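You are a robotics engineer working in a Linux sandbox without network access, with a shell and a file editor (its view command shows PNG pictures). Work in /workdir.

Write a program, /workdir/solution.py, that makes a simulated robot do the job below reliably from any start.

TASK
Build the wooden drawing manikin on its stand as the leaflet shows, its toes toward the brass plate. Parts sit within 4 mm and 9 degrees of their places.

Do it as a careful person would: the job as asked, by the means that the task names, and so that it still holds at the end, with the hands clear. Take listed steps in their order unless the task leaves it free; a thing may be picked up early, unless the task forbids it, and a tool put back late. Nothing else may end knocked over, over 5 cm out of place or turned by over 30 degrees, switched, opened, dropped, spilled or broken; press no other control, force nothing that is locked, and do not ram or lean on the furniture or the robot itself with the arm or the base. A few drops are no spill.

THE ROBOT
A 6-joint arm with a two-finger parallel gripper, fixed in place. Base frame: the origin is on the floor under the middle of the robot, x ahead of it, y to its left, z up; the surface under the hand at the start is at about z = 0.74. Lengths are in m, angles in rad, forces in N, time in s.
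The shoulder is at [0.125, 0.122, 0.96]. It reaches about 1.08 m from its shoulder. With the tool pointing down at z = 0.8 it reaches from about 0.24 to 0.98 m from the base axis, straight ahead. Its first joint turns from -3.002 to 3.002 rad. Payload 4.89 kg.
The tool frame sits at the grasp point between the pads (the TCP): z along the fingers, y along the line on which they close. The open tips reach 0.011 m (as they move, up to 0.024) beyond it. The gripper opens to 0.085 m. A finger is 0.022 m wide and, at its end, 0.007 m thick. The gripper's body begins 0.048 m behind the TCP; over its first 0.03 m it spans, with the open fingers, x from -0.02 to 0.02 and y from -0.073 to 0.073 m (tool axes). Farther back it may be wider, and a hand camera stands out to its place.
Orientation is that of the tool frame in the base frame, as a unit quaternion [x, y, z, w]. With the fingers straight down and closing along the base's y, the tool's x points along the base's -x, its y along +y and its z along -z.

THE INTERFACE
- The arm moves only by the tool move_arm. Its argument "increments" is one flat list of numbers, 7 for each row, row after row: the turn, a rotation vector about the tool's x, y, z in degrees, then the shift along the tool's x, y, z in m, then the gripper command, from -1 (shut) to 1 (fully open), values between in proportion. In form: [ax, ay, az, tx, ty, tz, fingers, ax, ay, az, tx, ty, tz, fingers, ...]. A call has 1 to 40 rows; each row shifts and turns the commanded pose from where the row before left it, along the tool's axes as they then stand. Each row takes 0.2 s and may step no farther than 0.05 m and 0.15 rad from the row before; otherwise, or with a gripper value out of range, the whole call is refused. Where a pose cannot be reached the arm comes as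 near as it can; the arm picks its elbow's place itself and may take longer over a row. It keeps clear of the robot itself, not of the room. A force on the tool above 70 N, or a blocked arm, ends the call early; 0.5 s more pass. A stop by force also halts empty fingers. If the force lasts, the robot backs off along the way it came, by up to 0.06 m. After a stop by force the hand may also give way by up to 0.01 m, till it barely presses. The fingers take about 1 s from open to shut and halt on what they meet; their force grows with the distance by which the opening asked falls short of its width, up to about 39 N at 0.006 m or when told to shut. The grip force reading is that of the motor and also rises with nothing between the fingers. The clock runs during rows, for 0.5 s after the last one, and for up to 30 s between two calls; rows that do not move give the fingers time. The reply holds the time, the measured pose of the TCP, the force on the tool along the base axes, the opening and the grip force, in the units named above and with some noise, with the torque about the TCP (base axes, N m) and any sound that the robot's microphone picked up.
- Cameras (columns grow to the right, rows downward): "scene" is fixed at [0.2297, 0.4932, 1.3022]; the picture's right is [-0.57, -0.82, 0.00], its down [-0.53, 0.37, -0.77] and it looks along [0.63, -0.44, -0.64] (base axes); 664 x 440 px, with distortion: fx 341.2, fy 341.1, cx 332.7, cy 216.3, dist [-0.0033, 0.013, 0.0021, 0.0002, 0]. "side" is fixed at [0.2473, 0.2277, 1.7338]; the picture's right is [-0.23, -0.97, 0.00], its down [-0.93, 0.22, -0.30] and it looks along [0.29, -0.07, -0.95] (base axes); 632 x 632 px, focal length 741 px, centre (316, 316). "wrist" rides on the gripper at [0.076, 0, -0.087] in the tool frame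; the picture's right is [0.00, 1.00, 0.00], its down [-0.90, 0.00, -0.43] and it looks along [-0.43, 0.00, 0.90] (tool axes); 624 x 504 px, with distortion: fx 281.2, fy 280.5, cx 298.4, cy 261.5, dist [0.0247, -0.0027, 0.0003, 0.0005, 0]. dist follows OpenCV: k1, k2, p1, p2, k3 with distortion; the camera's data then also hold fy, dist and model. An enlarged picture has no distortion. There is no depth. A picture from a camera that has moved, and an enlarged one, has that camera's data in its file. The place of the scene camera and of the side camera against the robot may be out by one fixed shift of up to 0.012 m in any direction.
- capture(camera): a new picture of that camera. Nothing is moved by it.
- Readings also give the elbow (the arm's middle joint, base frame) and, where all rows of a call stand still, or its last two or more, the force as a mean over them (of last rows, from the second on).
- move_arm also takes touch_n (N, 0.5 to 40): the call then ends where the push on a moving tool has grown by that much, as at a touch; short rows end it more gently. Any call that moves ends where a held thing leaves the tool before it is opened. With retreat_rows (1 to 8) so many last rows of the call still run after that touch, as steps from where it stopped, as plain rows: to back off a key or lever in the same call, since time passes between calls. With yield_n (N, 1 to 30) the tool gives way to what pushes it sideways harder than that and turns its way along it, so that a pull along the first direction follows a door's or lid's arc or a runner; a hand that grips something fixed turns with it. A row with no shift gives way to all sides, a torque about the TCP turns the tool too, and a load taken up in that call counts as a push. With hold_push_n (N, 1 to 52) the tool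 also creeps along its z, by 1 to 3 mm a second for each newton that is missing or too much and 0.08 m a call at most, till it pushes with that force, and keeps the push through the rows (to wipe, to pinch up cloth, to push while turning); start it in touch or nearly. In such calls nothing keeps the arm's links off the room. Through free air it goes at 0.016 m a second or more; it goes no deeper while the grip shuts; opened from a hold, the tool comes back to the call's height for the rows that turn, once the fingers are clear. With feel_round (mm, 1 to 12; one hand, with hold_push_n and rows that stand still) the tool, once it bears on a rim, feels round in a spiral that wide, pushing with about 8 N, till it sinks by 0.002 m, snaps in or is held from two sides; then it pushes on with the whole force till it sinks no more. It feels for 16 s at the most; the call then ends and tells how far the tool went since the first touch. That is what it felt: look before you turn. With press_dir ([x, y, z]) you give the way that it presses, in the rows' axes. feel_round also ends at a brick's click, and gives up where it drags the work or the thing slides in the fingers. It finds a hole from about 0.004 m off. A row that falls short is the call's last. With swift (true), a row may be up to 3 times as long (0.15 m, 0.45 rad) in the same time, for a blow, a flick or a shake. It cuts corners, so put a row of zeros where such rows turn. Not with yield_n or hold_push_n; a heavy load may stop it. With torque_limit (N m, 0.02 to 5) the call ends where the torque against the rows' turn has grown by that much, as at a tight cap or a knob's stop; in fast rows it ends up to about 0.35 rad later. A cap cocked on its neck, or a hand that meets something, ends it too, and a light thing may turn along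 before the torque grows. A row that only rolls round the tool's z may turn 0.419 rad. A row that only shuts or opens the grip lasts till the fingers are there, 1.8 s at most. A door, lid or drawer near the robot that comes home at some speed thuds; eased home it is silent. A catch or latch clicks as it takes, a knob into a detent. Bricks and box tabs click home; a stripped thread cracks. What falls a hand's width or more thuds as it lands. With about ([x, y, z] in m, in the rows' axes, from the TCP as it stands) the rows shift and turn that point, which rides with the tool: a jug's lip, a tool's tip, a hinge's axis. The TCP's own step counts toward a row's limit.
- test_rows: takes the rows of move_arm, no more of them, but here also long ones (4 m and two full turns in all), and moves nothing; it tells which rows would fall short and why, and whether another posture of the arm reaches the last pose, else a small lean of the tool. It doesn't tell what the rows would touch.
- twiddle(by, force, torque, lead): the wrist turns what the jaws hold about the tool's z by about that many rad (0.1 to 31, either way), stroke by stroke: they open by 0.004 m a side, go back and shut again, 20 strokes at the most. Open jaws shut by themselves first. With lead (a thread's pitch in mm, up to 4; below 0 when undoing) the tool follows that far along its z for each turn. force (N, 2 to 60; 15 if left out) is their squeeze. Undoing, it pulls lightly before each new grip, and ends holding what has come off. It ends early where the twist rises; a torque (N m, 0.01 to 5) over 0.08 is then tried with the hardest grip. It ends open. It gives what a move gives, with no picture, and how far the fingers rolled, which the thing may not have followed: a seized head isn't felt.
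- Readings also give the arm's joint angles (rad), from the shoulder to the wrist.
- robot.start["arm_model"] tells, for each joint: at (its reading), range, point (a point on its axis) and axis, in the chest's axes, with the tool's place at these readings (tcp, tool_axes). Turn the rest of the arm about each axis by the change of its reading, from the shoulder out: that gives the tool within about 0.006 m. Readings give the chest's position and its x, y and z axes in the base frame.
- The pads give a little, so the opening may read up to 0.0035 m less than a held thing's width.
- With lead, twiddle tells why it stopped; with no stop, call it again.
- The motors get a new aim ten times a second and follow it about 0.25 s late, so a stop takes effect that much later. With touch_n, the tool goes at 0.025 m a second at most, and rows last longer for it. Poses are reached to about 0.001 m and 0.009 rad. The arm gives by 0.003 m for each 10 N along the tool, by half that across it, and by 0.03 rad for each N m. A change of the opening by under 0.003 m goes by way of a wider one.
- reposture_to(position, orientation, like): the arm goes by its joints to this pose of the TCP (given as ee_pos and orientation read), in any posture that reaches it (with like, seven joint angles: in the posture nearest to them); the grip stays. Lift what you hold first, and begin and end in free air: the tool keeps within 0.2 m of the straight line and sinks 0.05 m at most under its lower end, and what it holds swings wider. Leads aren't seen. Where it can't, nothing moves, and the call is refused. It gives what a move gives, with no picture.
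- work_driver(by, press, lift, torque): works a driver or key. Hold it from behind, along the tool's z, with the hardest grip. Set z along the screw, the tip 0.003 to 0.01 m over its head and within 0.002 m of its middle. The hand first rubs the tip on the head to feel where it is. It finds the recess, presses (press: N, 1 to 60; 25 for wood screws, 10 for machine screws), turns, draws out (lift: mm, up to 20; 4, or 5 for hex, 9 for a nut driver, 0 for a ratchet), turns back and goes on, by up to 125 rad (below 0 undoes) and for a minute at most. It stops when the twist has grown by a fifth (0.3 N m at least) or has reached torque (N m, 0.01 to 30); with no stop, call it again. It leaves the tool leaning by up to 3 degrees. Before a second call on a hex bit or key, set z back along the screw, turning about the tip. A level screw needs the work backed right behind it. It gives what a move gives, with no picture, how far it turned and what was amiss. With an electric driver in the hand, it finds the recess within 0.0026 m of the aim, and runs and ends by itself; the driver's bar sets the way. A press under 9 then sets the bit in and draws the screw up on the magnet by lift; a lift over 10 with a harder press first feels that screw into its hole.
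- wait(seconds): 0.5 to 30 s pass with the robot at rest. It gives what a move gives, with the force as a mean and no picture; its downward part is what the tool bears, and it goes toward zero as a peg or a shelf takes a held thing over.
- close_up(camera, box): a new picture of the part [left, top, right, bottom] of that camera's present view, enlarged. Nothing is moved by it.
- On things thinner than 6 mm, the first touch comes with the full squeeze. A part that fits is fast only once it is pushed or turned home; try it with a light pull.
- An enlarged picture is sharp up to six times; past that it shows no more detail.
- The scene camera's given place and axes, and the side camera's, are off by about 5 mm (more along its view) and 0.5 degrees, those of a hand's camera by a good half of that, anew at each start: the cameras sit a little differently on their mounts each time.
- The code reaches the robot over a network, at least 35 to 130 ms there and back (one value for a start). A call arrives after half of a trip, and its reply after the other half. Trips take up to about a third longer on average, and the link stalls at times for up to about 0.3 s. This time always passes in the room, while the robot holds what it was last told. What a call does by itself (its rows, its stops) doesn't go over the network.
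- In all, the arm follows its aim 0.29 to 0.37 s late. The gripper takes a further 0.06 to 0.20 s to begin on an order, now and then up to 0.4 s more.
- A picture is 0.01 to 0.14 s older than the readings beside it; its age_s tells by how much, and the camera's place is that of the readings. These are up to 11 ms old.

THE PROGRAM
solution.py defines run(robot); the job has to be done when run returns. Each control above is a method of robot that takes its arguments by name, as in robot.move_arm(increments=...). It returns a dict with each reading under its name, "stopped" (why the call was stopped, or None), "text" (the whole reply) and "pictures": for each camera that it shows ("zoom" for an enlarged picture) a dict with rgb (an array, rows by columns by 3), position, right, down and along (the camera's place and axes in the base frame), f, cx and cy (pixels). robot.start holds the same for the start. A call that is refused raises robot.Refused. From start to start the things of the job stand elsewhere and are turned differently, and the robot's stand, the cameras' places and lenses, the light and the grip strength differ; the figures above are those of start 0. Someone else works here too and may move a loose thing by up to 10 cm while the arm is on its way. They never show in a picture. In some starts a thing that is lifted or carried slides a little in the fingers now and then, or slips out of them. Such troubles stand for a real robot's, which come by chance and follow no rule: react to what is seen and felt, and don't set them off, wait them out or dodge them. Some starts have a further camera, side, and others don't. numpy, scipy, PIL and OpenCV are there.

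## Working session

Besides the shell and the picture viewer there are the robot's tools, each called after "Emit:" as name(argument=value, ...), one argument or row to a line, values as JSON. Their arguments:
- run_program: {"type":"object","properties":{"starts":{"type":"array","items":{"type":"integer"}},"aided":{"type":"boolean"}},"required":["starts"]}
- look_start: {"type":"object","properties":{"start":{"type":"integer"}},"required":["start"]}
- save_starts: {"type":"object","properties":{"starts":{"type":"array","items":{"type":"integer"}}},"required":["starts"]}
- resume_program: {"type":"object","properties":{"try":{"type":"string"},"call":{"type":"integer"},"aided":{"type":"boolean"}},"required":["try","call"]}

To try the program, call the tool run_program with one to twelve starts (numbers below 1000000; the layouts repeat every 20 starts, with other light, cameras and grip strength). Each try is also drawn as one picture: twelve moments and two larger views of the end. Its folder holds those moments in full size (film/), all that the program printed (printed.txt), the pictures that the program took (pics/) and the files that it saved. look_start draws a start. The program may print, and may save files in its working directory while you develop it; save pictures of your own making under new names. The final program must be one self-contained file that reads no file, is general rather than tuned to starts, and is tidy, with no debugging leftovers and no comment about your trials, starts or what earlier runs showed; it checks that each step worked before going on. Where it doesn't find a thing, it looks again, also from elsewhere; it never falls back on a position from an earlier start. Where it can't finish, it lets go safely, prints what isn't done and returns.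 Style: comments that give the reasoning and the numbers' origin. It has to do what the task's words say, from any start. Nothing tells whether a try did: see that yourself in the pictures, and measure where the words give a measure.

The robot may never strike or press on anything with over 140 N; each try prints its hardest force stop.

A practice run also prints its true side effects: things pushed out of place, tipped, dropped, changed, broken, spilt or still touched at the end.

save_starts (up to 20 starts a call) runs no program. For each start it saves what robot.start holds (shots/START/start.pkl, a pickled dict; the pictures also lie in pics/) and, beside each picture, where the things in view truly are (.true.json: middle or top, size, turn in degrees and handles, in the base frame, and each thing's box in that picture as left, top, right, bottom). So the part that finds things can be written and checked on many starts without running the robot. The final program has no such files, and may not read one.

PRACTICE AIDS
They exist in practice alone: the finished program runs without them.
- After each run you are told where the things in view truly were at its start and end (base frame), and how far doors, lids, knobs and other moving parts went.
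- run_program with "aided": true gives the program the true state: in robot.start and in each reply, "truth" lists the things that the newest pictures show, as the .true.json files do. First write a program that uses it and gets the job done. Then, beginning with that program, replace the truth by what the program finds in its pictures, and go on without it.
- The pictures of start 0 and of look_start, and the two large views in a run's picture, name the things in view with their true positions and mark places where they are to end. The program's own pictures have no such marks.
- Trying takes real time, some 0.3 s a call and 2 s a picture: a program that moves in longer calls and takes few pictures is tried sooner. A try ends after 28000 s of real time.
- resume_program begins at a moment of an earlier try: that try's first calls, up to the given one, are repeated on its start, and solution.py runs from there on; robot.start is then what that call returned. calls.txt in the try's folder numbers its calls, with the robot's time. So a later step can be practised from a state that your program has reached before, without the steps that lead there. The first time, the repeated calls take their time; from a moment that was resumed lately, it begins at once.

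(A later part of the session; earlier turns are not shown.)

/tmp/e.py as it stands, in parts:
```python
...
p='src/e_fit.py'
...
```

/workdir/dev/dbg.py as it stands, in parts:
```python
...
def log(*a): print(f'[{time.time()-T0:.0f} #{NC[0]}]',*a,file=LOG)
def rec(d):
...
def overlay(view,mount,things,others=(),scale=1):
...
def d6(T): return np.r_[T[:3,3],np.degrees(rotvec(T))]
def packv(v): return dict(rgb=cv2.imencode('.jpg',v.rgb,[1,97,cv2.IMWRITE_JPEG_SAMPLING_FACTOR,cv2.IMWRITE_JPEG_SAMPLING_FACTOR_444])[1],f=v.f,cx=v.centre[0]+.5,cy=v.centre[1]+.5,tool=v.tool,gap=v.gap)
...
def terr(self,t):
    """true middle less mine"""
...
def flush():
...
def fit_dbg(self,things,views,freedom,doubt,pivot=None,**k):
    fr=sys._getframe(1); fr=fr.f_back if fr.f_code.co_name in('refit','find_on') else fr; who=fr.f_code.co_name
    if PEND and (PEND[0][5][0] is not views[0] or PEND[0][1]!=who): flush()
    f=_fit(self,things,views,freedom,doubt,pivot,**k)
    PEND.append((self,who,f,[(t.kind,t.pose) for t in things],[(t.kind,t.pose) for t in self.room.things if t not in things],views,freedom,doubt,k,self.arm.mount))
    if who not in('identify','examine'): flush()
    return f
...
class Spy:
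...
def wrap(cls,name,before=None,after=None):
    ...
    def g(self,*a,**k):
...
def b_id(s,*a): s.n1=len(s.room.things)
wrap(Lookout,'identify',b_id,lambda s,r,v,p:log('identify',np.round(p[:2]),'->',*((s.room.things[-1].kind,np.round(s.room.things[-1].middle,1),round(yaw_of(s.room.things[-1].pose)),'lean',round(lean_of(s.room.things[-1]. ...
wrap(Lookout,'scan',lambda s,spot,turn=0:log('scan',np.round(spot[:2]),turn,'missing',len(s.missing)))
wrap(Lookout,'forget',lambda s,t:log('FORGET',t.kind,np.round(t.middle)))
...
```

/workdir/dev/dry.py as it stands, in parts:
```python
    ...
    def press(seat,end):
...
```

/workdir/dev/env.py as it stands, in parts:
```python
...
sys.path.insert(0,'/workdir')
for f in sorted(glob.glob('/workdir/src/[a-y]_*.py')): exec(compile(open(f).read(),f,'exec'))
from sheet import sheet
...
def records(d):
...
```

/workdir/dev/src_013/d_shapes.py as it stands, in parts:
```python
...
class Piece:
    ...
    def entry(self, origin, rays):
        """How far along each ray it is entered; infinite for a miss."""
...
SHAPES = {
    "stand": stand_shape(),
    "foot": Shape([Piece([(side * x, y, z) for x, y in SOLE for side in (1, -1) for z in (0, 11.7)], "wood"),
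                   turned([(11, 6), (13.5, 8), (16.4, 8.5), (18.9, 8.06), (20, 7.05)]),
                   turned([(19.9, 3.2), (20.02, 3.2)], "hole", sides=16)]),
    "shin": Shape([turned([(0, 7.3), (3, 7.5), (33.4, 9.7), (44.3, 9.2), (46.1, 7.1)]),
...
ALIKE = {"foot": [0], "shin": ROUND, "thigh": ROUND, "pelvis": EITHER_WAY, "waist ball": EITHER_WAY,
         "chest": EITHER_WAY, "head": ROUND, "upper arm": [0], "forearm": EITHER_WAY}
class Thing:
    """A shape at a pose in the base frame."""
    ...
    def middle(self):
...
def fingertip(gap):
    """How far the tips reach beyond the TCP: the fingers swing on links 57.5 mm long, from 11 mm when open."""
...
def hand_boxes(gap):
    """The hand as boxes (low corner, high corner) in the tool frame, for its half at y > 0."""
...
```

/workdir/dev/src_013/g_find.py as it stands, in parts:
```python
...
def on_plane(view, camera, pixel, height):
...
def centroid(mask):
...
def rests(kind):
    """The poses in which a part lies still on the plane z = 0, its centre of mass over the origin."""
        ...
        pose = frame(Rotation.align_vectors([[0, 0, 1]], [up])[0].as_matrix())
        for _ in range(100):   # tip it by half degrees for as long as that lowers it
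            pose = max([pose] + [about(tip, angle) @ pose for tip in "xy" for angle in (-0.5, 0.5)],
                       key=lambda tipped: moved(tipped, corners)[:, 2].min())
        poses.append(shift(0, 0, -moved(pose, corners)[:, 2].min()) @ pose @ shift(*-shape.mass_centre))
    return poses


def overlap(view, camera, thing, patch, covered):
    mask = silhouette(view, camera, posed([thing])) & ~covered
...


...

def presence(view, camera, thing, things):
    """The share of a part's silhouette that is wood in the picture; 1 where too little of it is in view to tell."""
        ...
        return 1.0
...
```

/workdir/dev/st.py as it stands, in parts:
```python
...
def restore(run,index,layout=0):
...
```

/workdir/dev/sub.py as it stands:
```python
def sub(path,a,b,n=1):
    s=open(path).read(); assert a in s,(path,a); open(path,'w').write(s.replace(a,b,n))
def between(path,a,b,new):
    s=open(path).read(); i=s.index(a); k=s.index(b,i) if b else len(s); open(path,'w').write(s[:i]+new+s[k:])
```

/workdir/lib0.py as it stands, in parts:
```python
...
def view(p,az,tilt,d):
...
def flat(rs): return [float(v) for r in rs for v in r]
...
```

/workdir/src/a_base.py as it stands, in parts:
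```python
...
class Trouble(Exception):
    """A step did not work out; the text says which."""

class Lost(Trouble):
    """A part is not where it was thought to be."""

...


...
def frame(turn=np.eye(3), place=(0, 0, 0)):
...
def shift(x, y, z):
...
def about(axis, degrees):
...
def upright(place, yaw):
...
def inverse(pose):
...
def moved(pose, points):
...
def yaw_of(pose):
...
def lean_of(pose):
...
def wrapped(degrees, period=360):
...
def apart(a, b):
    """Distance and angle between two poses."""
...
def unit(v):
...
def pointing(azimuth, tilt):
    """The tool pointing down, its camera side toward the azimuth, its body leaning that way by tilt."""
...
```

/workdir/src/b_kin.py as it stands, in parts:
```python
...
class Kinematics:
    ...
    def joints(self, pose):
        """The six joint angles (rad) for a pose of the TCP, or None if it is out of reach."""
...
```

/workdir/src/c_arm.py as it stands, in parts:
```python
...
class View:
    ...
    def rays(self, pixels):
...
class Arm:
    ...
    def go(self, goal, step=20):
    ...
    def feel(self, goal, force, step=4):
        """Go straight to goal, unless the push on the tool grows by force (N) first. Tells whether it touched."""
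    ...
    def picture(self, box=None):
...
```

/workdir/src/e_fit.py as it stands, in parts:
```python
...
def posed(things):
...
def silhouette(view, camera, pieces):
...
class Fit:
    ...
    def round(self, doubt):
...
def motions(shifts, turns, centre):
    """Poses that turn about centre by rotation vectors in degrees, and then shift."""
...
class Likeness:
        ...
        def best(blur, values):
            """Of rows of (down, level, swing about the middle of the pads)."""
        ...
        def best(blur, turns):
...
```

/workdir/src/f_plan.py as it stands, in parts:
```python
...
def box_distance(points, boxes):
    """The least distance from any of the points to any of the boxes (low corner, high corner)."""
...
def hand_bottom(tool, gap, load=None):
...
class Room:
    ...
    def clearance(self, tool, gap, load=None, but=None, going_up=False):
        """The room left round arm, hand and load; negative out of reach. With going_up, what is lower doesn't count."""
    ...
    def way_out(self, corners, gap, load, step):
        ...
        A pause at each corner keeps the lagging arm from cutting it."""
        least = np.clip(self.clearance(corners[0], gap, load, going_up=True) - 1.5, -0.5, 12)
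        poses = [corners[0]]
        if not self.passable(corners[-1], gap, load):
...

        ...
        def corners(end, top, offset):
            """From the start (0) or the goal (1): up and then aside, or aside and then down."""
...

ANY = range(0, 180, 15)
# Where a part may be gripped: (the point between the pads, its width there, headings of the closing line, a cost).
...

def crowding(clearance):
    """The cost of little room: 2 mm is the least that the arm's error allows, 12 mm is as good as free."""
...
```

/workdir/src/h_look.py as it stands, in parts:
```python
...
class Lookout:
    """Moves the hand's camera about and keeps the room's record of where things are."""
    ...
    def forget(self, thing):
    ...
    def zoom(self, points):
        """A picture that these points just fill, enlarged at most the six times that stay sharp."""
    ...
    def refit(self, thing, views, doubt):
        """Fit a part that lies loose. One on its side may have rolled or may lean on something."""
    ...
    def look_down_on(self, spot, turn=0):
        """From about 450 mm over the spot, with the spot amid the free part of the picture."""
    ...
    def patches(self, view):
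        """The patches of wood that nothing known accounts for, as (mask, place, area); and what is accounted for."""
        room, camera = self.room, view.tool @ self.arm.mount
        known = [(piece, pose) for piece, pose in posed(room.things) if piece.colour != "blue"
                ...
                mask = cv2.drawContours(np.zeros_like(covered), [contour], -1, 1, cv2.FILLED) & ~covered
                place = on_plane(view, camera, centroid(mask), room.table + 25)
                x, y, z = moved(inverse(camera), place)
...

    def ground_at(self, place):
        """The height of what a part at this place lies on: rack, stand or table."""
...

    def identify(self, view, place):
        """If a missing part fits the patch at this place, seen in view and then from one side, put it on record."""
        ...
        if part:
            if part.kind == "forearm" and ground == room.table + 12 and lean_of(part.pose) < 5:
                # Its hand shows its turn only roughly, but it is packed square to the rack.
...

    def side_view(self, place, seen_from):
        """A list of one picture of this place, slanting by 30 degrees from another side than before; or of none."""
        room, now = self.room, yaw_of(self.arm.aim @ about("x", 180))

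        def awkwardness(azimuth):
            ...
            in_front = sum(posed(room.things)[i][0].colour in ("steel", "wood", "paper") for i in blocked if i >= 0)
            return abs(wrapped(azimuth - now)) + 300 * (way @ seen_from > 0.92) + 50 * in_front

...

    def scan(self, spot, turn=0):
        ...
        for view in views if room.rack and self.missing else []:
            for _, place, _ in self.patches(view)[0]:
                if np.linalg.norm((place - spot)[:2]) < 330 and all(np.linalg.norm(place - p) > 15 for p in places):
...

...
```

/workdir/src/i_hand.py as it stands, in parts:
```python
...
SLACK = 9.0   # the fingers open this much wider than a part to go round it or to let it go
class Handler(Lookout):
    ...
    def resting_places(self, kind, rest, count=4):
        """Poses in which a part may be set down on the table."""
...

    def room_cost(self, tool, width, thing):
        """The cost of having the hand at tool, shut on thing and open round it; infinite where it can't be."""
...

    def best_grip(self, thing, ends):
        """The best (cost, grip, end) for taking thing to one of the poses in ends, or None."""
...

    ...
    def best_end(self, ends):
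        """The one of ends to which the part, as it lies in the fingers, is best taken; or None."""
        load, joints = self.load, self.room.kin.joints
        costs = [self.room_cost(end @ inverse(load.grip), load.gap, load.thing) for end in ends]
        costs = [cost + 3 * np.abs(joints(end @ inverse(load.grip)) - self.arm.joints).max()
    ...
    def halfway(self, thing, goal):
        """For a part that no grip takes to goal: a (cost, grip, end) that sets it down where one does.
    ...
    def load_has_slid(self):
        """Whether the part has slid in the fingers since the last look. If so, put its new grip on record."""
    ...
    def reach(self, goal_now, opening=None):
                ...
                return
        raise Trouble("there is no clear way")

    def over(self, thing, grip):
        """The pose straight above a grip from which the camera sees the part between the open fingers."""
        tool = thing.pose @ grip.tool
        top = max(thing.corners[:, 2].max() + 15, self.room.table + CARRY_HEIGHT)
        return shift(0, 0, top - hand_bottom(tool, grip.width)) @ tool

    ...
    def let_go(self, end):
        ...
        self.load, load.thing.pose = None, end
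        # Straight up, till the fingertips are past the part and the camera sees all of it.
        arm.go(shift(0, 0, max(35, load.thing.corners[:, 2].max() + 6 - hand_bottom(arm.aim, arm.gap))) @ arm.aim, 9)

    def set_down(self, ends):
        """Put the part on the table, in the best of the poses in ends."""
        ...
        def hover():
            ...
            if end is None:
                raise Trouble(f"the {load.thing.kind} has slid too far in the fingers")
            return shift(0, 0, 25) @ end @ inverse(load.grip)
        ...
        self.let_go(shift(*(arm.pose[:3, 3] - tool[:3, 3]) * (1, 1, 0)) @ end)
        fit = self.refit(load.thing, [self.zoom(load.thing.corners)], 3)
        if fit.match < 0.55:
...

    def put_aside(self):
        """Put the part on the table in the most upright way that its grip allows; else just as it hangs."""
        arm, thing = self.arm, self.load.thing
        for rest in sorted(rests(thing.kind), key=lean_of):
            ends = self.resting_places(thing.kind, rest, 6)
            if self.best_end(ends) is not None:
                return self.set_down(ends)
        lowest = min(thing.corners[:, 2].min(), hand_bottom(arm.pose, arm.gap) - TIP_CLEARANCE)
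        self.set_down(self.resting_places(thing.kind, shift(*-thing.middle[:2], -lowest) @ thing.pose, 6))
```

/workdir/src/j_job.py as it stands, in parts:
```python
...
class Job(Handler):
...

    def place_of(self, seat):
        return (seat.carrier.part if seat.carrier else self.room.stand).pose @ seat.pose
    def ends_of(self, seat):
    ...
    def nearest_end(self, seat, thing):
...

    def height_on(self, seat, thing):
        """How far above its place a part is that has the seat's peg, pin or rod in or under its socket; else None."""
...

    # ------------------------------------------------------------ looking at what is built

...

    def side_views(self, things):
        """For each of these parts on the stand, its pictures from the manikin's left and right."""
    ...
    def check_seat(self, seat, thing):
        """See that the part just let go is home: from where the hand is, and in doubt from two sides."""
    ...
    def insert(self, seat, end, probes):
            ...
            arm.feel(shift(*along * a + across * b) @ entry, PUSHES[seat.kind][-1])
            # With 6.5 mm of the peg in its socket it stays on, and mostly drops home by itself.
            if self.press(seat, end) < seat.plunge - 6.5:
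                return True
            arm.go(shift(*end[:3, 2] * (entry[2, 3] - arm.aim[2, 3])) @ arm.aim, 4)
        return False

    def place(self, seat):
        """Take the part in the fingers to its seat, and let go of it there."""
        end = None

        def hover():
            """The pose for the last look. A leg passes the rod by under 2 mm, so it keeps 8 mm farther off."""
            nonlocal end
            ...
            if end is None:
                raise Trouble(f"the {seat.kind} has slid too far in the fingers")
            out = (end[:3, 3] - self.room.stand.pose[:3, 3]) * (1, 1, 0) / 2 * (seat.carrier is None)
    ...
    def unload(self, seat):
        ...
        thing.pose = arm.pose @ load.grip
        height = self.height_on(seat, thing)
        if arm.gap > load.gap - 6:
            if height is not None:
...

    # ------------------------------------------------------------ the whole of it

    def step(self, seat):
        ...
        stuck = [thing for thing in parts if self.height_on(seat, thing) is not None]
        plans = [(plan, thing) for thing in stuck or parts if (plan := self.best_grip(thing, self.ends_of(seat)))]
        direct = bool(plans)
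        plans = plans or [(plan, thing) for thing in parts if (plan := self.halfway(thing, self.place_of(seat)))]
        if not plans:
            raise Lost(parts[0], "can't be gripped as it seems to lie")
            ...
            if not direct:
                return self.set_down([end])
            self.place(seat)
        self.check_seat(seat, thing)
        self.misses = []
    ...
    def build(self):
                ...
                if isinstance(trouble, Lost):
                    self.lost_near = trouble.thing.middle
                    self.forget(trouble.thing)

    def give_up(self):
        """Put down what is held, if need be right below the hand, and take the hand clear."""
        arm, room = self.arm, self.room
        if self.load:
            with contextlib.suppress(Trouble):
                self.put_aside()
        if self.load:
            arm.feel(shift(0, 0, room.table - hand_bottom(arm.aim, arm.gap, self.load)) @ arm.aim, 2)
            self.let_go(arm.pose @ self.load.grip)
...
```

```bash
cd /workdir; cp -r src dev/src_018; cat > dev/ed1.py <<'EOF'
exec(open('/workdir/dev/sub.py').read())
A,F,G,H,I,J=['/workdir/src/'+n+'.py' for n in('a_base','f_plan','g_find','h_look','i_hand','j_job')]
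sub(A,'''class Lost(Trouble):''','''class NoWay(Trouble):
    """The hand can't get to where it should."""


class Lost(Trouble):''')
sub(F,'''        least = np.clip(self.clearance(corners[0], gap, load, going_up=True) - 1.5, -0.5, 12)
''','''        there = self.clearance(corners[0], gap, load, going_up=True)
        least = np.clip(min(there - 1.5, there / 2), -0.5, 10)
''')
between(F,'ANY = range(0, 180, 15)','def crowding','''def across(*headings):
    """Frames whose y is a closing line square to a part's z, at these headings; with none given, at any."""
    return [about("z", heading + 90) for heading in headings or range(0, 180, 15)]


ENDWISE = [about("x", 90)]   # along a part's z: good only for moving one that has fallen over out into the open
# Where a part may be gripped: (the point between the pads, its width there, the closing lines, a cost).
# Flat or long faces come first, as they turn a part square to the pads and keep it from tipping. No grip on a foot
# has its socket off the closing line: the push on the pin would swing it round between the pads.
GRIP_SITES = {
    "foot": [((0, -11.55, 7), 46.7, across(90), 0), ((0, 0, 16.4), 17, across(), 45), ((0, 0, 10), 20, ENDWISE, 40)],
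    "shin": [((0, 0, 43), 19.6, across(), 0), ((0, 0, 34), 68, ENDWISE, 60)],
    "thigh": [((0, 0, 36), 24.7, across(), 0), ((0, 0, 35), 70, ENDWISE, 60)],
    "pelvis": [((0, 0, 9), 32.2, across(90), 0), ((0, 0, 9), 57.9, across(0), 40), ((0, 0, 14), 28, ENDWISE, 0)],
    "waist ball": [((0, 0, 9), 26.4, across(90), 0), ((0, 0, 9), 26.4, across(), 20), ((0, 0, 9), 18, ENDWISE, 0)],
    "chest": [((0, 0, 35), 33.9, across(90), 0), ((0, 0, 52), 13.4, across(0), 90), ((0, 0, 33.6), 67.2, ENDWISE, 60)],
    "head": [((0, 0, 22), 28.6, across(), 0), ((0, 0, 20), 40, ENDWISE, 40)],
    "upper arm": [((26, 0, 7.6), 15, across(90), 0), ((0, 0, 6), 21.9, across(75, 90, 105), 30),
                  ((24.7, 0, 7), 71.3, across(0), 70), ((26, 0, 7.6), 15, ENDWISE, 0)],
    "forearm": [((0, 0, 22), 14.9, across(90), 0), ((0, 0, 22), 14.9, across(60, 75, 105, 120), 10),
                ((0, 0, 15), 14.9, across(), 40), ((0, 0, 32.5), 65, ENDWISE, 60)],
}
PITCHES = sorted({*range(-180, 180, 10), *range(-135, 180, 90), -35, 35})
# Where on the pads (x, z in the tool frame) the site may lie, the best first.
PAD_SPOTS = sorted(itertools.product((0, -3, 3, -6, 6, -8, 8), np.arange(6, 22, 1.5)),
                   key=lambda spot: np.hypot(2 * spot[0], spot[1] - 5))
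TIP_CLEARANCE = 1.8   # of the fingertips over what a part stands on: the arm's 1 mm of error, and some to spare


class Grip:
    """A way to hold a part: tool is the TCP's pose in the part's frame."""

    def __init__(self, tool, width, cost):
        self.tool, self.width, self.cost = tool, width, cost


def grips(thing):
    """All the grips that suit a part as it lies, whatever stands around it."""
    shape, pose = thing.shape, thing.pose
    ground, up = moved(pose, shape.corners)[:, 2].min(), pose[2, :3]
    for site, width, lines, cost in GRIP_SITES[thing.kind]:
        boxes = hand_boxes(width + 2)
        for closing, side, pitch in itertools.product(lines, (0, 180), PITCHES):
            if abs(up @ closing[:3, 1]) > 0.6:
                continue
            turn = closing @ pointing(side, pitch)
            slant = lean_of(pose @ turn @ about("x", 180))
            if slant > 52:
                continue
            # The pads' middle, 5 mm beyond the TCP, holds best. Near the table only their lower corner gets to the
            # site. A part that has fallen over may lie where there is room only for their tips.
            lift = ground + TIP_CLEARANCE - hand_bottom(pose @ shift(*site) @ turn, width - 2)
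            deepest, extra = 0, 0
            for x, z in PAD_SPOTS:
                if not deepest < z <= fingertip(width) - 3 or up @ turn[:3, :3] @ (x, 0, z) > -lift:
                    continue
                tool = shift(*site) @ turn @ shift(-x, 0, -z)
                points = moved(inverse(tool), shape.cloud)
                points[:, 1] = np.abs(points[:, 1])
                if box_distance(points, boxes[:3]) > 0.2 and box_distance(points, boxes[3:]) > 2.5:
                    yield Grip(tool, width, cost + extra + 0.015 * slant ** 2 + 0.1 * x ** 2 + 150 * abs(up @ turn[:3, 1]))
                    if extra or lean_of(pose) < 5:
                        break
                    deepest, extra = max(z + 3, fingertip(width) - 6), 25


def along_pads(tool, rise):
    """The pose higher by rise that open fingers get to without touching what is between them."""
    way = (0, 0, 1) - tool[2, 1] * tool[:3, 1]
    return shift(*way * rise / way[2]) @ tool


''')
between(I,'    def room_cost','    def best_grip','''    def room_cost(self, tool, width, thing, leeway=0):
        """The cost of having the hand at tool, shut on thing and open round it; infinite where it can't be."""
        if lean_of(tool @ about("x", 180)) > 56:
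            return np.inf
        there, above = self.room.kin.joints(tool), self.room.kin.joints(along_pads(tool, 70))
        if there is None or above is None:
            return np.inf
        cost = 0
        for rise, gap in ((0, width + SLACK), (0, width), (30, width + SLACK), (70, width + SLACK)):
            cost = max(cost, crowding(self.room.clearance(along_pads(tool, rise), gap, but=thing, going_up=True) + leeway))
            if cost == np.inf:
                return cost
        tried = sum(np.hypot(*(tool - miss)[:2, 3]) < 20 and apart(tool, miss)[1] < 25 for miss in self.misses)
        # Near the ends of their ranges, the elbow and the last joint would leave no room for corrections.
        return cost + 60 * tried + 200 * max(0, there[2] - 2.55, above[2] - 2.55) + 20 * max(0, abs(above[5]) - 2.6)

''')
sub(I,'''        """The one of ends to which the part, as it lies in the fingers, is best taken; or None."""
''','''        """The one of ends to which the part, as it lies in the fingers, is best taken; or None.
        The grip is known by now, so 1 mm less of room will do."""
''')
sub(I,'load.gap, load.thing) for end in ends]','load.gap, load.thing, 1) for end in ends]')
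sub(I,'raise Trouble("there is no clear way")','raise NoWay("there is no clear way")')
sub(I,'raise Trouble(f"the {load.thing.kind} has slid too far in the fingers")','raise NoWay(f"the {load.thing.kind} has slid too far in the fingers")')
sub(I,'''"""The pose straight above a grip from''','''"""The pose above a grip from''')
sub(I,'return shift(0, 0, top - hand_bottom(tool, grip.width)) @ tool','return along_pads(tool, top - hand_bottom(tool, grip.width))')
sub(I,'''        # Straight up, till the fingertips are past the part and the camera sees all of it.
        arm.go(shift(0, 0, max(35, load.thing.corners[:, 2].max() + 6 - hand_bottom(arm.aim, arm.gap))) @ arm.aim, 9)
''','''        # Up, till the fingertips are past the part and the camera sees all of it.
        arm.go(along_pads(arm.aim, max(35, load.thing.corners[:, 2].max() + 6 - hand_bottom(arm.aim, arm.gap))), 9)
''')
between(I,'    def put_aside',None,'''    def put_aside(self):
        """Put the part on the table in the most upright way that its grip allows; else just as it hangs.
        If there is no way even to that, put it on what is right below it."""
        arm, thing = self.arm, self.load.thing
        lowest = min(thing.corners[:, 2].min(), hand_bottom(arm.pose, arm.gap) - TIP_CLEARANCE)
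        for rest in sorted(rests(thing.kind), key=lean_of) + [shift(*-thing.middle[:2], -lowest) @ thing.pose]:
            ends = self.resting_places(thing.kind, rest, 6)
            if self.best_end(ends) is not None:
                with contextlib.suppress(NoWay):
                    return self.set_down(ends)
        arm.feel(shift(0, 0, self.room.table - hand_bottom(arm.aim, arm.gap, self.load)) @ arm.aim, 2)
        self.let_go(arm.pose @ self.load.grip)
''')
between(J,'    def height_on','    # ------------------------------------------------------------ looking at','''    def height_on(self, seat, thing, over=4):
        """How far above its place a part is that has the seat's peg, pin or rod in its socket, or at most over mm
        under it; else None."""
        x, y, z = (inverse(self.place_of(seat)) @ thing.pose)[:3, 3]
        return z if np.hypot(x, y) < 8 and z < seat.plunge + over and lean_of(thing.pose) < 20 else None

''')
between(J,'''            # With 6.5 mm of the peg''','    def place(self','''            self.press(seat, end)
            slid = self.load_has_slid()
            # With 6.5 mm of the peg in its socket it stays on, and mostly drops home by itself.
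            if (inverse(end) @ self.load.thing.pose)[2, 3] < seat.plunge - 6.5:
                return True
            arm.go(shift(*end[:3, 2] * (entry[2, 3] - arm.aim[2, 3] + 5 * slid)) @ arm.aim, 4)
            if slid:
                break
        return False

''')
sub(J,'raise Trouble(f"the {seat.kind} has slid too far in the fingers")','raise NoWay(f"the {seat.kind} has slid too far in the fingers")')
between(J,'        height = self.height_on(seat, thing)\n        if arm.gap','    # ------------------------------------------------------------ the whole','''        height = self.height_on(seat, thing, 40)
        if arm.gap > load.gap - 6:
            if height is not None and height < seat.plunge + 10:
                arm.feel(shift(0, 0, seat.plunge + 15 - height) @ arm.aim, 10)
            self.put_aside()
            raise Lost(thing, "is to be looked at anew")
        self.shaken = True
        if height is not None:   # it may have fallen home
            self.let_go(self.nearest_end(seat, thing))
            return self.check_seat(seat, thing)
        self.load = None
        raise Lost(thing, "slipped out of the fingers")

''')
between(J,'    def give_up',None,'''    def give_up(self):
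        """Put down what is held, and take the hand clear."""
        if self.load:
            with contextlib.suppress(Trouble):
                self.put_aside()
        if self.room.stand and not self.load:
            self.look_down_on(self.room.stand.middle)
''')
EOF
python3 dev/ed1.py; cat > dev/t21.py <<'EOF'
exec(open('/workdir/dev/st.py').read())
for kind in GRIP_SITES:
    for rest in rests(kind):
        t0=time.time(); G=list(grips(Thing(kind,rest))); c=collections.Counter(g.width for g in G)
        print(kind,round(lean_of(rest)),dict(c),'min cost',{w:round(min(g.cost for g in G if g.width==w)) for w in c},'%.1fs'%(time.time()-t0))
G=[g for g in grips(Thing('foot',np.eye(4))) if g.width==17]
print(sorted({(round(lean_of(g.tool@about('x',180))),round(hand_bottom(g.tool,17),1),*np.round(moved(inverse(g.tool),(0,0,16.4))[[0,2]],1).tolist()) for g in G}))
EOF
python3 dev/t21.py
```

```text
foot 0 {46.7: 28, 17: 356} min cost {46.7: 0, 17: 45} 2.8s
foot 90 {46.7: 24, 17: 4, 20: 25} min cost {46.7: 9, 17: 61, 20: 40} 0.3s
foot 90 {46.7: 24, 17: 4, 20: 25} min cost {46.7: 9, 17: 61, 20: 40} 0.3s
foot 164 {} min cost {} 0.4s
shin 0 {19.6: 360} min cost {19.6: 0} 0.4s
shin 86 {19.6: 50, 68: 23} min cost {19.6: 15, 68: 71} 0.2s
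thigh 0 {24.7: 360} min cost {24.7: 0} 0.5s
thigh 87 {24.7: 61, 70: 23} min cost {24.7: 15, 70: 70} 0.2s
pelvis 0 {32.2: 28, 57.9: 28} min cost {32.2: 0, 57.9: 40} 0.1s
pelvis 99 {57.9: 46, 28: 28} min cost {57.9: 41, 28: 25} 0.1s
pelvis 180 {32.2: 52, 57.9: 52} min cost {32.2: 0, 57.9: 40} 0.1s
waist ball 0 {26.4: 364} min cost {26.4: 0} 0.5s
waist ball 79 {26.4: 49, 18: 23} min cost {26.4: 35, 18: 32} 0.2s
waist ball 79 {26.4: 74, 18: 25} min cost {26.4: 15, 18: 32} 0.2s
chest 0 {33.9: 30, 13.4: 30} min cost {33.9: 0, 13.4: 90} 1.1s
chest 83 {13.4: 26, 67.2: 27} min cost {13.4: 96, 67.2: 79} 0.6s
head 0 {28.6: 360} min cost {28.6: 0} 0.4s
head 96 {28.6: 73, 40: 28} min cost {28.6: 15, 40: 56} 0.2s
upper arm 0 {15: 28, 21.9: 24, 71.3: 6} min cost {15: 0, 21.9: 30, 71.3: 70} 0.2s
upper arm 89 {71.3: 24, 15: 24} min cost {71.3: 78, 15: 1} 0.1s
upper arm 89 {71.3: 24, 15: 28} min cost {71.3: 78, 15: 1} 0.1s
forearm 0 {14.9: 444} min cost {14.9: 0} 1.7s
forearm 94 {14.9: 8} min cost {14.9: 56} 0.2s
[(0, np.float64(11.5), 0.0, 19.5), (0, np.float64(13.0), 0.0, 21.0), (10, np.float64(8.2), 0.0, 18.0), (10, np.float64(10.2), -3.0, 19.5), (10, np.float64(10.2), 3.0, 19.5), (10, np.float64(10.7), -6.0, 19.5), (10, np.float64(10.7), 6.0, 19.5), (10, np.float64(11.1), 0.0, 21.0), (10, np.float64(11.6), -3.0, 21.0), (10, np.float64(11.6), 3.0, 21.0), (10, np.float64(12.2), -6.0, 21.0), (10, np.float64(12.2), 6.0, 21.0), (20, np.float64(2.3), -8.0, 10.5), (20, np.float64(2.3), 8.0, 10.5), (20, np.float64(6.6), -0.0, 18.0), (20, np.float64(10.1), -6.0, 19.5), (20, np.float64(10.1), 6.0, 19.5), (20, np.float64(10.4), -3.0, 21.0), (20, np.float64(10.4), 3.0, 21.0), (20, np.float64(11.5), -6.0, 21.0), (20, np.float64(11.5), 6.0, 21.0), (20, np.float64(12.2), -8.0, 21.0), (20, np.float64(12.2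), 8.0, 21.0), (30, np.float64(1.8), -6.0, 10.5), (30, np.float64(1.8), 6.0, 10.5), (30, np.float64(5.3), 0.0, 18.0), (30, np.float64(10.6), -8.0, 19.5), (30, np.float64(10.6), 8.0, 19.5), (30, np.float64(10.9), -6.0, 21.0), (30, np.float64(10.9), 6.0, 21.0), (30, np.float64(11.9), -8.0, 21.0), (30, np.float64(11.9), 8.0, 21.0), (35, np.float64(2.1), -6.0, 10.5), (35, np.float64(2.1), 6.0, 10.5), (35, np.float64(4.8), 0.0, 18.0), (35, np.float64(10.6), -8.0, 19.5), (35, np.float64(10.6), 8.0, 19.5), (35, np.float64(10.7), -6.0, 21.0), (35, np.float64(10.7), 6.0, 21.0), (35, np.float64(11.9), -8.0, 21.0), (35, np.float64(11.9), 8.0, 21.0), (40, np.float64(2.5), -6.0, 10.5), (40, np.float64(2.5), 6.0, 10.5), (40, np.float64(5.6), -0.0, 19.5), (40, np.float64(10.6), -6.0, 21.0), (40, np.float64(10.6), 6.0, 21.0), (40, np.float64(10.7), -8.0, 19.5), (40, np.float64(10.7), 8.0, 19.5), (40, np.float64(11.9), -8.0, 21.0), (40, np.float64(11.9), 8.0, 21.0), (45, np.float64(2.0), -6.0, 9.0), (45, np.float64(2.0), 6.0, 9.0), (45, np.float64(5.1), 0.0, 19.5), (45, np.float64(10.4), -6.0, 21.0), (45, np.float64(10.4), 6.0, 21.0), (45, np.float64(10.8), -8.0, 19.5), (45, np.float64(10.8), 8.0, 19.5), (45, np.float64(11.9), -8.0, 21.0), (45, np.float64(11.9), 8.0, 21.0), (50, np.float64(2.0), 6.0, 12.0), (50, np.float64(2.2), 0.0, 19.5), (50, np.float64(2.7), -6.0, 9.0), (50, np.float64(4.8), -0.0, 19.5), (50, np.float64(7.8), 6.0, 21.0), (50, np.float64(8.3), 8.0, 19.5), (50, np.float64(9.3), 8.0, 21.0), (50, np.float64(10.4), -6.0, 21.0), (50, np.float64(10.9), -8.0, 19.5), (50, np.float64(11.9), -8.0, 21.0)]
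```

```bash
cd /workdir; python3 - <<'EOF'
exec(open('/workdir/dev/sub.py').read())
F='/workdir/src/f_plan.py'
sub(F,'''    "foot": [((0, -11.55, 7), 46.7, across(90), 0), ((0, 0, 16.4), 17, across(), 45), ((0, 0, 10), 20, ENDWISE, 40)],
''','''    "foot": [((0, -11.55, 7), 46.7, across(90), 0), ((0, -11.55, 2.5), 46.7, across(90), 30),
             ((0, 0, 16.4), 17, across(*range(45, 150, 15)), 45), ((0, 0, 10), 20, ENDWISE, 40)],
''')
EOF
cat > dev/t21.py <<'EOF'
exec(open('/workdir/dev/st.py').read())
def show(kind,rest):
    G=list(grips(Thing(kind,rest)))
    print('  ',sorted({(round(lean_of(rest@g.tool@about('x',180))),round(lean_of(g.tool@about('x',180))),round(g.cost)) for g in G if lean_of(g.tool@about('x',180))<57 or kind=='foot'})[:14],len(G))
for z in (8,10,12,15,22):
    GRIP_SITES['forearm']=[((0,0,z),14.9,across(),40)]; print(z); show('forearm',rests('forearm')[1])
show('foot',rests('foot')[3])
for k in('shin','thigh','head','pelvis','chest','waist ball','upper arm'):
    for r in rests(k)[1:]: print(k,round(lean_of(r))); show(k,r)
EOF
python3 dev/t21.py
```

```text
8
   [(45, 50, 91), (50, 45, 98)] 27
10
   [(50, 45, 98)] 13
12
   [] 8
15
   [] 8
22
   [] 0
   [(16, 180, 77), (19, 170, 79), (26, 160, 86), (34, 150, 96), (43, 140, 106), (47, 135, 113), (52, 130, 119)] 24
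shin 86
   [(36, 50, 38), (37, 50, 49), (41, 45, 44), (42, 45, 55), (46, 40, 50), (47, 40, 64), (51, 35, 57), (52, 35, 71)] 73
thigh 87
   [(37, 50, 36), (38, 50, 47), (42, 45, 41), (42, 45, 55), (47, 40, 48), (47, 40, 62), (52, 35, 55)] 84
head 96
   [(46, 50, 47), (47, 50, 58), (50, 50, 96), (51, 45, 55), (51, 45, 60), (52, 45, 66)] 101
pelvis 99
   [(49, 50, 77), (49, 50, 78), (49, 50, 102)] 74
pelvis 180
   [] 104
chest 83
   [(33, 50, 114), (38, 45, 119), (43, 40, 123), (48, 35, 129)] 53
waist ball 79
   [(29, 50, 48), (30, 50, 58), (34, 45, 53), (35, 45, 65), (39, 40, 58), (39, 40, 71), (44, 35, 64), (44, 35, 77), (49, 30, 71), (49, 30, 84)] 72
waist ball 79
   [(29, 50, 28), (29, 50, 48), (30, 50, 58), (34, 45, 33), (34, 45, 53), (35, 45, 65), (39, 40, 38), (39, 40, 58), (39, 40, 71), (44, 35, 44), (44, 35, 64), (44, 35, 77), (49, 30, 51), (49, 30, 71)] 99
upper arm 89
   [(40, 50, 108), (45, 45, 114), (50, 40, 121)] 48
upper arm 89
   [(40, 50, 108), (45, 45, 114), (50, 40, 121)] 52
```

```bash
cd /workdir; cat > dev/t21.py <<'EOF'
exec(open('/workdir/dev/st.py').read())
r=rests('forearm')[1]; print(r); sh=SHAPES['forearm']
for z in (8,12,22): print(z,moved(r,(0,0,z)))
site=(0,0,12); width=14.9; boxes=hand_boxes(width+2); up=r[2,:3]
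for pitch in (-50,-45,45,50,90,-90):
    turn=across(0)[0]@pointing(0,pitch); slant=lean_of(r@turn@about('x',180))
    if slant>52: continue
    lift=1.8-hand_bottom(r@shift(*site)@turn,width-2); print(pitch,slant,lift)
    for x,z in PAD_SPOTS:
        if z<=fingertip(width)-3 and up@turn[:3,:3]@(x,0,z)<=-lift:
            tool=shift(*site)@turn@shift(-x,0,-z); p=moved(inverse(tool),sh.cloud); p[:,1]=abs(p[:,1]); print('  ',x,z,[round(float(box_distance(p,boxes[i:i+1])),1) for i in range(9)])
EOF
python3 dev/t21.py | cut -c1-150 | head -30
```

```text
[[ 1.   -0.1   0.01 -0.2 ]
 [ 0.   -0.08 -1.   26.63]
 [ 0.1   0.99 -0.08  8.46]
 [ 0.    0.    0.    1.  ]]
8 [-0.14 18.65  7.83]
12 [-0.11 14.67  7.52]
22 [-0.04  4.7   6.74]
45 49.72491159274816 19.774774818461477
50 44.76778702404474 20.67878803334304
90 7.10195305103536 20.77898510995641
   0 21.0 [1.0, 6.8, 26.5, 30.0, 30.0, 30.0, 30.0, 30.0, 30.0]
   -3 21.0 [1.0, 6.8, 26.5, 30.0, 30.0, 30.0, 30.0, 30.0, 30.0]
   -6 21.0 [1.0, 6.8, 26.5, 30.0, 30.0, 30.0, 30.0, 30.0, 30.0]
   -8 21.0 [1.0, 6.8, 26.5, 30.0, 30.0, 30.0, 30.0, 30.0, 30.0]
```

```bash
cd /workdir; python3 - <<'EOF'
exec(open('/workdir/dev/sub.py').read())
F='/workdir/src/f_plan.py'; G='/workdir/src/g_find.py'
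between(G,"        for _ in range(100):   # tip","        poses.append(shift(0, 0, -moved",'''        for _ in range(100):   # tip it by half degrees for as long as that lowers it more than a facet's edge would
            pose = max([shift(0, 0, 0.002) @ pose] + [about(tip, angle) @ pose for tip in "xy" for angle in (-0.5, 0.5)],
                       key=lambda tipped: moved(tipped, corners)[:, 2].min())
            pose[:3, 3] = 0
''')
sub(F,"((0, 0, 15), 14.9, across(), 40), ((0, 0, 32.5), 65, ENDWISE, 60)],","((0, 0, 12), 14.9, across(), 40)],")
EOF
cat > dev/t21.py <<'EOF'
exec(open('/workdir/dev/st.py').read())
def show(kind,rest):
    G=list(grips(Thing(kind,rest)))
    print(kind,round(lean_of(rest)),np.round(rest[2,:3],2),sorted({(round(lean_of(rest@g.tool@about('x',180))),round(lean_of(g.tool@about('x',180))),round(g.cost)) for g in G if lean_of(g.tool@about('x',180))<57})[:5],len(G))
for k in GRIP_SITES:
    for r in rests(k)[1:]: show(k,r)
EOF
python3 dev/t21.py
```

```text
foot 90 [ 1.   -0.06  0.  ] [(40, 50, 37), (40, 50, 67), (45, 45, 46), (45, 45, 76), (50, 40, 53)] 77
foot 90 [-1.   -0.06  0.  ] [(40, 50, 37), (40, 50, 67), (45, 45, 46), (45, 45, 76), (50, 40, 53)] 77
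foot 164 [ 0.    0.28 -0.96] [] 24
shin 86 [0.   1.   0.07] [(36, 50, 20), (41, 45, 26), (46, 40, 33), (51, 35, 40)] 75
thigh 86 [0.   1.   0.06] [(36, 50, 21), (39, 50, 65), (41, 45, 27), (44, 45, 71), (46, 40, 33)] 107
pelvis 99 [ 0.    0.99 -0.16] [(49, 50, 77), (49, 50, 101)] 75
pelvis 180 [ 0.  0. -1.] [] 104
waist ball 90 [0. 1. 0.] [(40, 50, 45), (42, 50, 92), (45, 45, 51), (47, 45, 98), (50, 40, 58)] 130
waist ball 90 [1. 0. 0.] [(40, 50, 25), (40, 50, 45), (42, 50, 92), (45, 45, 31), (45, 45, 51)] 162
chest 83 [0.   0.99 0.12] [(33, 50, 113), (38, 45, 118), (43, 40, 121), (48, 35, 128)] 54
head 96 [ 0.    0.99 -0.1 ] [(46, 50, 33), (46, 50, 57), (48, 50, 77), (51, 45, 40), (51, 45, 43)] 117
upper arm 89 [-0.05  1.    0.01] [(40, 50, 108), (45, 45, 114), (50, 40, 121)] 48
upper arm 89 [-0.05 -1.    0.01] [(40, 50, 108), (45, 45, 114), (50, 40, 121)] 52
forearm 94 [ 0.    1.   -0.08] [(44, 50, 76), (49, 45, 83)] 23
```

```bash
cd /workdir; cat > dev/ed2.py <<'EOF'
exec(open('/workdir/dev/sub.py').read())
A,F,G,H,I,J=['/workdir/src/'+n+'.py' for n in('a_base','f_plan','g_find','h_look','i_hand','j_job')]
between(G,'def overlap(','def presence','''class Patch:
    """Wood that nothing known accounts for: mask is where it is in the view, covered where known things are."""

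    def __init__(self, view, camera, mask, covered, height):
        self.view, self.camera, self.mask, self.free = view, camera, mask, 1 - covered
        self.middle = centroid(mask)
        self.place = on_plane(view, camera, self.middle, height)
        x, y, z = moved(inverse(camera), self.place)
        self.area = cv2.countNonZero(mask) * (z / view.f) ** 2 * z / np.linalg.norm((x, y, z))

    def cover(self, thing):
        return silhouette(self.view, self.camera, posed([thing])) & self.free

    def overlap(self, thing):
        mask = self.cover(thing)
        return cv2.countNonZero(mask & self.mask) / cv2.countNonZero(mask | self.mask)


def guesses(patch, kinds, ground):
    """The parts that a patch may be, lying flat at the height ground."""
    found = []
    for kind in kinds:
        for rest in rests(kind):
            height = ground + moved(rest, SHAPES[kind].mass_centre)[2]
            spot, turned_ways = on_plane(patch.view, patch.camera, patch.middle, height), []
            for yaw in range(0, 360 // len(ALIKE[kind]) if lean_of(rest) < 5 else 360, 10):
                thing = Thing(kind, upright((*spot[:2], ground), yaw) @ rest)
                mask = patch.cover(thing)
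                if not 0.45 < cv2.countNonZero(mask) / cv2.countNonZero(patch.mask) < 2.2:
                    break
                thing.pose = shift(*spot - on_plane(patch.view, patch.camera, centroid(mask), height)) @ thing.pose
                turned_ways.append((patch.overlap(thing), yaw, thing))
            kept = []
            for share, yaw, thing in sorted(turned_ways, key=lambda way: -way[0]):
                if all(abs(wrapped(yaw - other)) > 25 and share > better - 0.06 for better, other, _ in kept):
                    kept.append((share, yaw, thing))
            found += kept
    best = max([0.75] + [share for share, _, _ in found])
    return [thing for share, _, thing in found if share > best - 0.15]


def leaning_guesses(patches, kind):
    """A part that leans on something may lie any way: the poses that best cover its patches in several views."""
    random, centre = np.random.default_rng(0), SHAPES[kind].mass_centre
    # How a shift in space moves a point that is seen at a patch's middle, in mm across the picture.
    slopes = [np.c_[np.eye(2), -patch.view.rays(patch.middle[None])[0, :2]] @ patch.camera[:3, :3].T for patch in patches]
    solve = np.linalg.pinv(np.vstack(slopes))
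    place = solve @ np.concatenate([slope @ patch.camera[:3, 3] for slope, patch in zip(slopes, patches)])

    def centred(pose):
        masks = [patch.cover(Thing(kind, pose)) for patch in patches]
        misses = [(patch.middle - centroid(mask)) * moved(inverse(patch.camera), place)[2] / patch.view.f * mask.any()
                  for patch, mask in zip(patches, masks)]
        thing = Thing(kind, shift(*solve @ np.concatenate(misses)) @ pose)
        return np.mean([patch.overlap(thing) for patch in patches]), thing

    turns = Rotation.from_quat(random.normal(size=(300, 4))).as_matrix()
    found = sorted((centred(frame(turn, place) @ shift(*-centre)) for turn in turns), key=lambda pair: -pair[0])[:8]
    for spread in (16, 12, 8, 6, 4, 3):
        for index, _ in itertools.product(range(len(found)), range(10)):
            turned_pose = found[index][1].pose @ motions(0, random.normal(0, spread, (1, 3)), centre)[0]
            found[index] = max(found[index], centred(turned_pose), key=lambda pair: pair[0])
        found = [pair for pair in found if pair[0] > max(share for share, _ in found) - 0.03 - spread / 200]
    return [thing for _, thing in found]


''')
between(H,'''        """The patches of wood that nothing known''','        room, camera = self.room','''        """The patches of wood that nothing known accounts for."""
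''')
between(H,'''                place = on_plane(view, camera, centroid(mask)''','    def ground_at','''                found.append(Patch(view, camera, mask, covered, room.table + 25))
        # From a forearm seen end on, 15 mm across, to the chest seen flat; and not behind the leaflet's foot.
        return [patch for patch in found if 110 < patch.area < 5000
                and moved(inverse(room.leaflet.pose), patch.place)[1] < 200]

    def patch_at(self, view, place, within):
        near = [patch for patch in self.patches(view) if np.linalg.norm((patch.place - place)[:2]) < within]
        return max(near, key=lambda patch: patch.area, default=None)

''')
between(H,'    def identify(','    def side_view','''    def flat_part(self, things, patch, views):
        """Of parts that lie flat, the one that fits best; and how well, from 0 to 1."""
        found = []
        for thing in things:
            fit = self.refit(thing, views, 3)
            thing.pose = fit.change @ thing.pose
            aside = presence(views[-1], views[-1].tool @ self.arm.mount, thing, self.room.things)
            found.append(((patch.overlap(thing) + fit.match + aside + 0.05 * (lean_of(thing.pose) < 5)) / 3, thing))
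        return max(found, key=lambda pair: pair[0], default=(0, None))

    def leaning_part(self, views, place, flat):
        """The missing part that fits the views when it may lie any way, if it does so clearly better than flat."""
        patches = [patch for view in views if (patch := self.patch_at(view, place, 45))]
        if len(patches) < 2:
            return None

        def score(thing, fit):
            return (np.mean([patch.overlap(thing) for patch in patches]) + fit.match) / 2

        best, part = max(0.68, score(flat, self.refit(flat, views, 0.5)) + 0.04 if flat else 0), None
        for thing in [thing for kind in sorted(set(self.missing)) for thing in leaning_guesses(patches, kind)]:
            fit = self.fit([thing], views, (1.5, 1.5, 1.5, 6, 6, 6), 2, upright(thing.middle, 0))
            thing.pose = fit.change @ thing.pose
            if score(thing, fit) > best and thing.corners[:, 2].min() > self.room.table - 3:
                best, part = score(thing, fit), thing
        return part

    def identify(self, view, place):
        """If a missing part fits the patch at this place, seen in view and then from aside, put it on record."""
        room, patch = self.room, self.patch_at(view, place, 20)
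        if not patch or not self.missing:
            return
        ground, few = self.ground_at(patch.place), len(set(self.missing)) <= 3
        things = guesses(patch, sorted(set(self.missing)), ground)
        if not things and not few:
            return
        # From above alone, a foot or a pelvis on its head looks like one that is upright, a thigh like the ball.
        place = np.r_[patch.place[:2], ground + 20]
        views = [view] + self.side_view(place, [view])
        score, part = self.flat_part(things, patch, views)
        part = part if score > 0.73 else None
        if few and score < 0.9:
            part = self.leaning_part(views + self.side_view(place, views), place, part) or part
        if part:
            if part.kind == "forearm" and ground == room.table + 12 and lean_of(part.pose) < 5 and not few:
                # Its hand shows its turn only roughly, but it is packed square to the rack.
                part.pose = upright(part.pose[:3, 3], yaw_of(room.rack.pose))
            self.missing.remove(part.kind)
            room.things.append(part)

''')
sub(H,'def side_view(self, place, seen_from):','def side_view(self, place, earlier):')
sub(H,'''from another side than before; or of none."""
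        room, now = self.room, yaw_of(self.arm.aim @ about("x", 180))
''','''from another side than earlier ones; or none."""
        room, now = self.room, yaw_of(self.arm.aim @ about("x", 180))
        seen_from = np.array([unit((view.tool @ self.arm.mount)[:3, 3] - place) for view in earlier])
''')
sub(H,'300 * (way @ seen_from > 0.92)','300 * np.any(seen_from @ way > 0.9)')
sub(H,'for _, place, _ in self.patches(view)[0]:','for place in [patch.place for patch in self.patches(view)]:')
sub(H,' and lean_of(part.pose) < 5 and not few:',' and lean_of(part.pose) < 5:')
between(I,'''        fit = self.refit(load.thing, [self.zoom(load.thing.corners)], 3)''','    def put_aside','\n')
between(J,'''        plans = [(plan, thing) for thing in stuck or parts''','''        if not plans:''','''        # One that has fallen over is first stood up on the table: the slanting grip for that holds poorly.
        standing = [thing for thing in parts if lean_of(thing.pose) < 5]
        plans = [(plan, thing) for thing in stuck or standing if (plan := self.best_grip(thing, self.ends_of(seat)))]
        direct = bool(plans)
        plans = plans or [(plan, thing) for thing in parts if (plan := self.halfway(thing, self.place_of(seat)))]
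''')
sub(J,'''                return self.set_down([end])
''','''                self.set_down([end])
                return self.lose(thing)
''')
sub(J,'''            raise Lost(thing, "is to be looked at anew")
''','''            return self.lose(thing)
''')
sub(J,'''                    self.lost_near = trouble.thing.middle
                    self.forget(trouble.thing)
''','''                    self.lose(trouble.thing)
''')
sub(J,'''    def place_of(self, seat):''','''    def lose(self, thing):
        """Have a part looked for afresh, round where it was."""
        self.lost_near = thing.middle
        self.forget(thing)

    def place_of(self, seat):''')
D='/workdir/dev/dbg.py'
sub(D,"in('refit','find_on') else fr; who=fr.f_code.co_name","in('refit','find_on') else fr; who=fr.f_code.co_name; who={'flat_part':'identify'}.get(who,who)")
sub(D,"if who not in('identify','examine'): flush()","if who not in('identify','examine','leaning_part'): flush()")
sub(D,"wrap(Lookout,'scan',","""def a_flat(s,r,things,patch,views):
    s.flat=r[0]
def a_lean(s,r,views,place,flat):
    log('LEANING',len(views),'->',r and (r.kind,np.round(r.middle),round(lean_of(r.pose)),*terr(s,r)),'flat was',flat and (flat.kind,round(lean_of(flat.pose))))
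    NP[0]+=1; rec(dict(n=NP[0],who='lean',things=[(t.kind,t.pose) for t in (r,flat) if t],others=[(t.kind,t.pose) for t in s.room.things],views=[packv(v) for v in views],mount=s.arm.mount,place=place,missing=list(s.missing),table=s.room.table,truth=s.arm.robot.truth_))
    cv2.imwrite(f'ov_{NP[0]:03d}_lean.jpg',np.hstack([overlay(v,s.arm.mount,[t for t in [r or flat] if t],s.room.things) for v in views]),[1,80])
wrap(Lookout,'flat_part',None,a_flat); wrap(Lookout,'leaning_part',None,a_lean); Lookout.flat=0
wrap(Lookout,'scan',""")
sub(D,"log('identify',np.round(p[:2]),'->',","log('identify',np.round(p[:2]),'%.2f'%s.flat,'->',")
EOF
python3 dev/ed2.py; sed -n '/def set_down/,/def put_aside/p' src/i_hand.py
cat > dev/t22.py <<'EOF'
exec(open('/workdir/dev/st.py').read())
R=records('/workdir/runs/018_start9'); j=restore('018_start9',0)
for n in (24,25,31,33):
    r=R[n]; j.room.things=r['others']; room=j.room
    room.stand,room.rack,room.leaflet=[next(t for t in room.things if t.kind==k) for k in('stand','rack','leaflet')]
    j.missing=['foot']; j.fit=Lookout.fit.__get__(j); t0=time.time()
    p=j.leaning_part(r['views'],r['things'][0].middle,None)
    print(n,len(r['views']),p and (d6(inverse(room.stand.pose)@p.pose),lean_of(p.pose)),time.time()-t0)
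    if n==24: cv2.imwrite('pics/a.png',np.hstack([overlay(v,j.arm.mount,[p] if p else [],room.things) for v in r['views']]))
EOF
python3 dev/t22.py
```

```text
    def set_down(self, ends):
        """Put the part on the table, in the best of the poses in ends."""
        arm, load, end = self.arm, self.load, None

        def hover():
            nonlocal end
            end = self.best_end(ends)
            if end is None:
                raise NoWay(f"the {load.thing.kind} has slid too far in the fingers")
            return shift(0, 0, 25) @ end @ inverse(load.grip)

        self.reach(hover)
        tool = end @ inverse(load.grip)
        arm.feel(shift(0, 0, -6) @ tool, 2, 2)
        self.let_go(shift(*(arm.pose[:3, 3] - tool[:3, 3]) * (1, 1, 0)) @ end)

    def put_aside(self):
24 2 (array([15.52, -1.11, 47.11, 43.45, -0.13, -0.71]), np.float64(43.445437058556465)) 1.847672462463379
25 2 (array([  20.19,   -6.05,   53.7 ,   23.65, -116.83,  -40.06]), np.float64(115.05417797117082)) 2.413546323776245
31 2 (array([15.33, -0.82, 47.51, 43.45, -0.17, -0.73]), np.float64(43.45060797161688)) 2.1904022693634033
33 2 (array([16.08, -0.93, 47.73, 43.52, -0.19, -0.78]), np.float64(43.52012353422323)) 2.2463958263397217
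```

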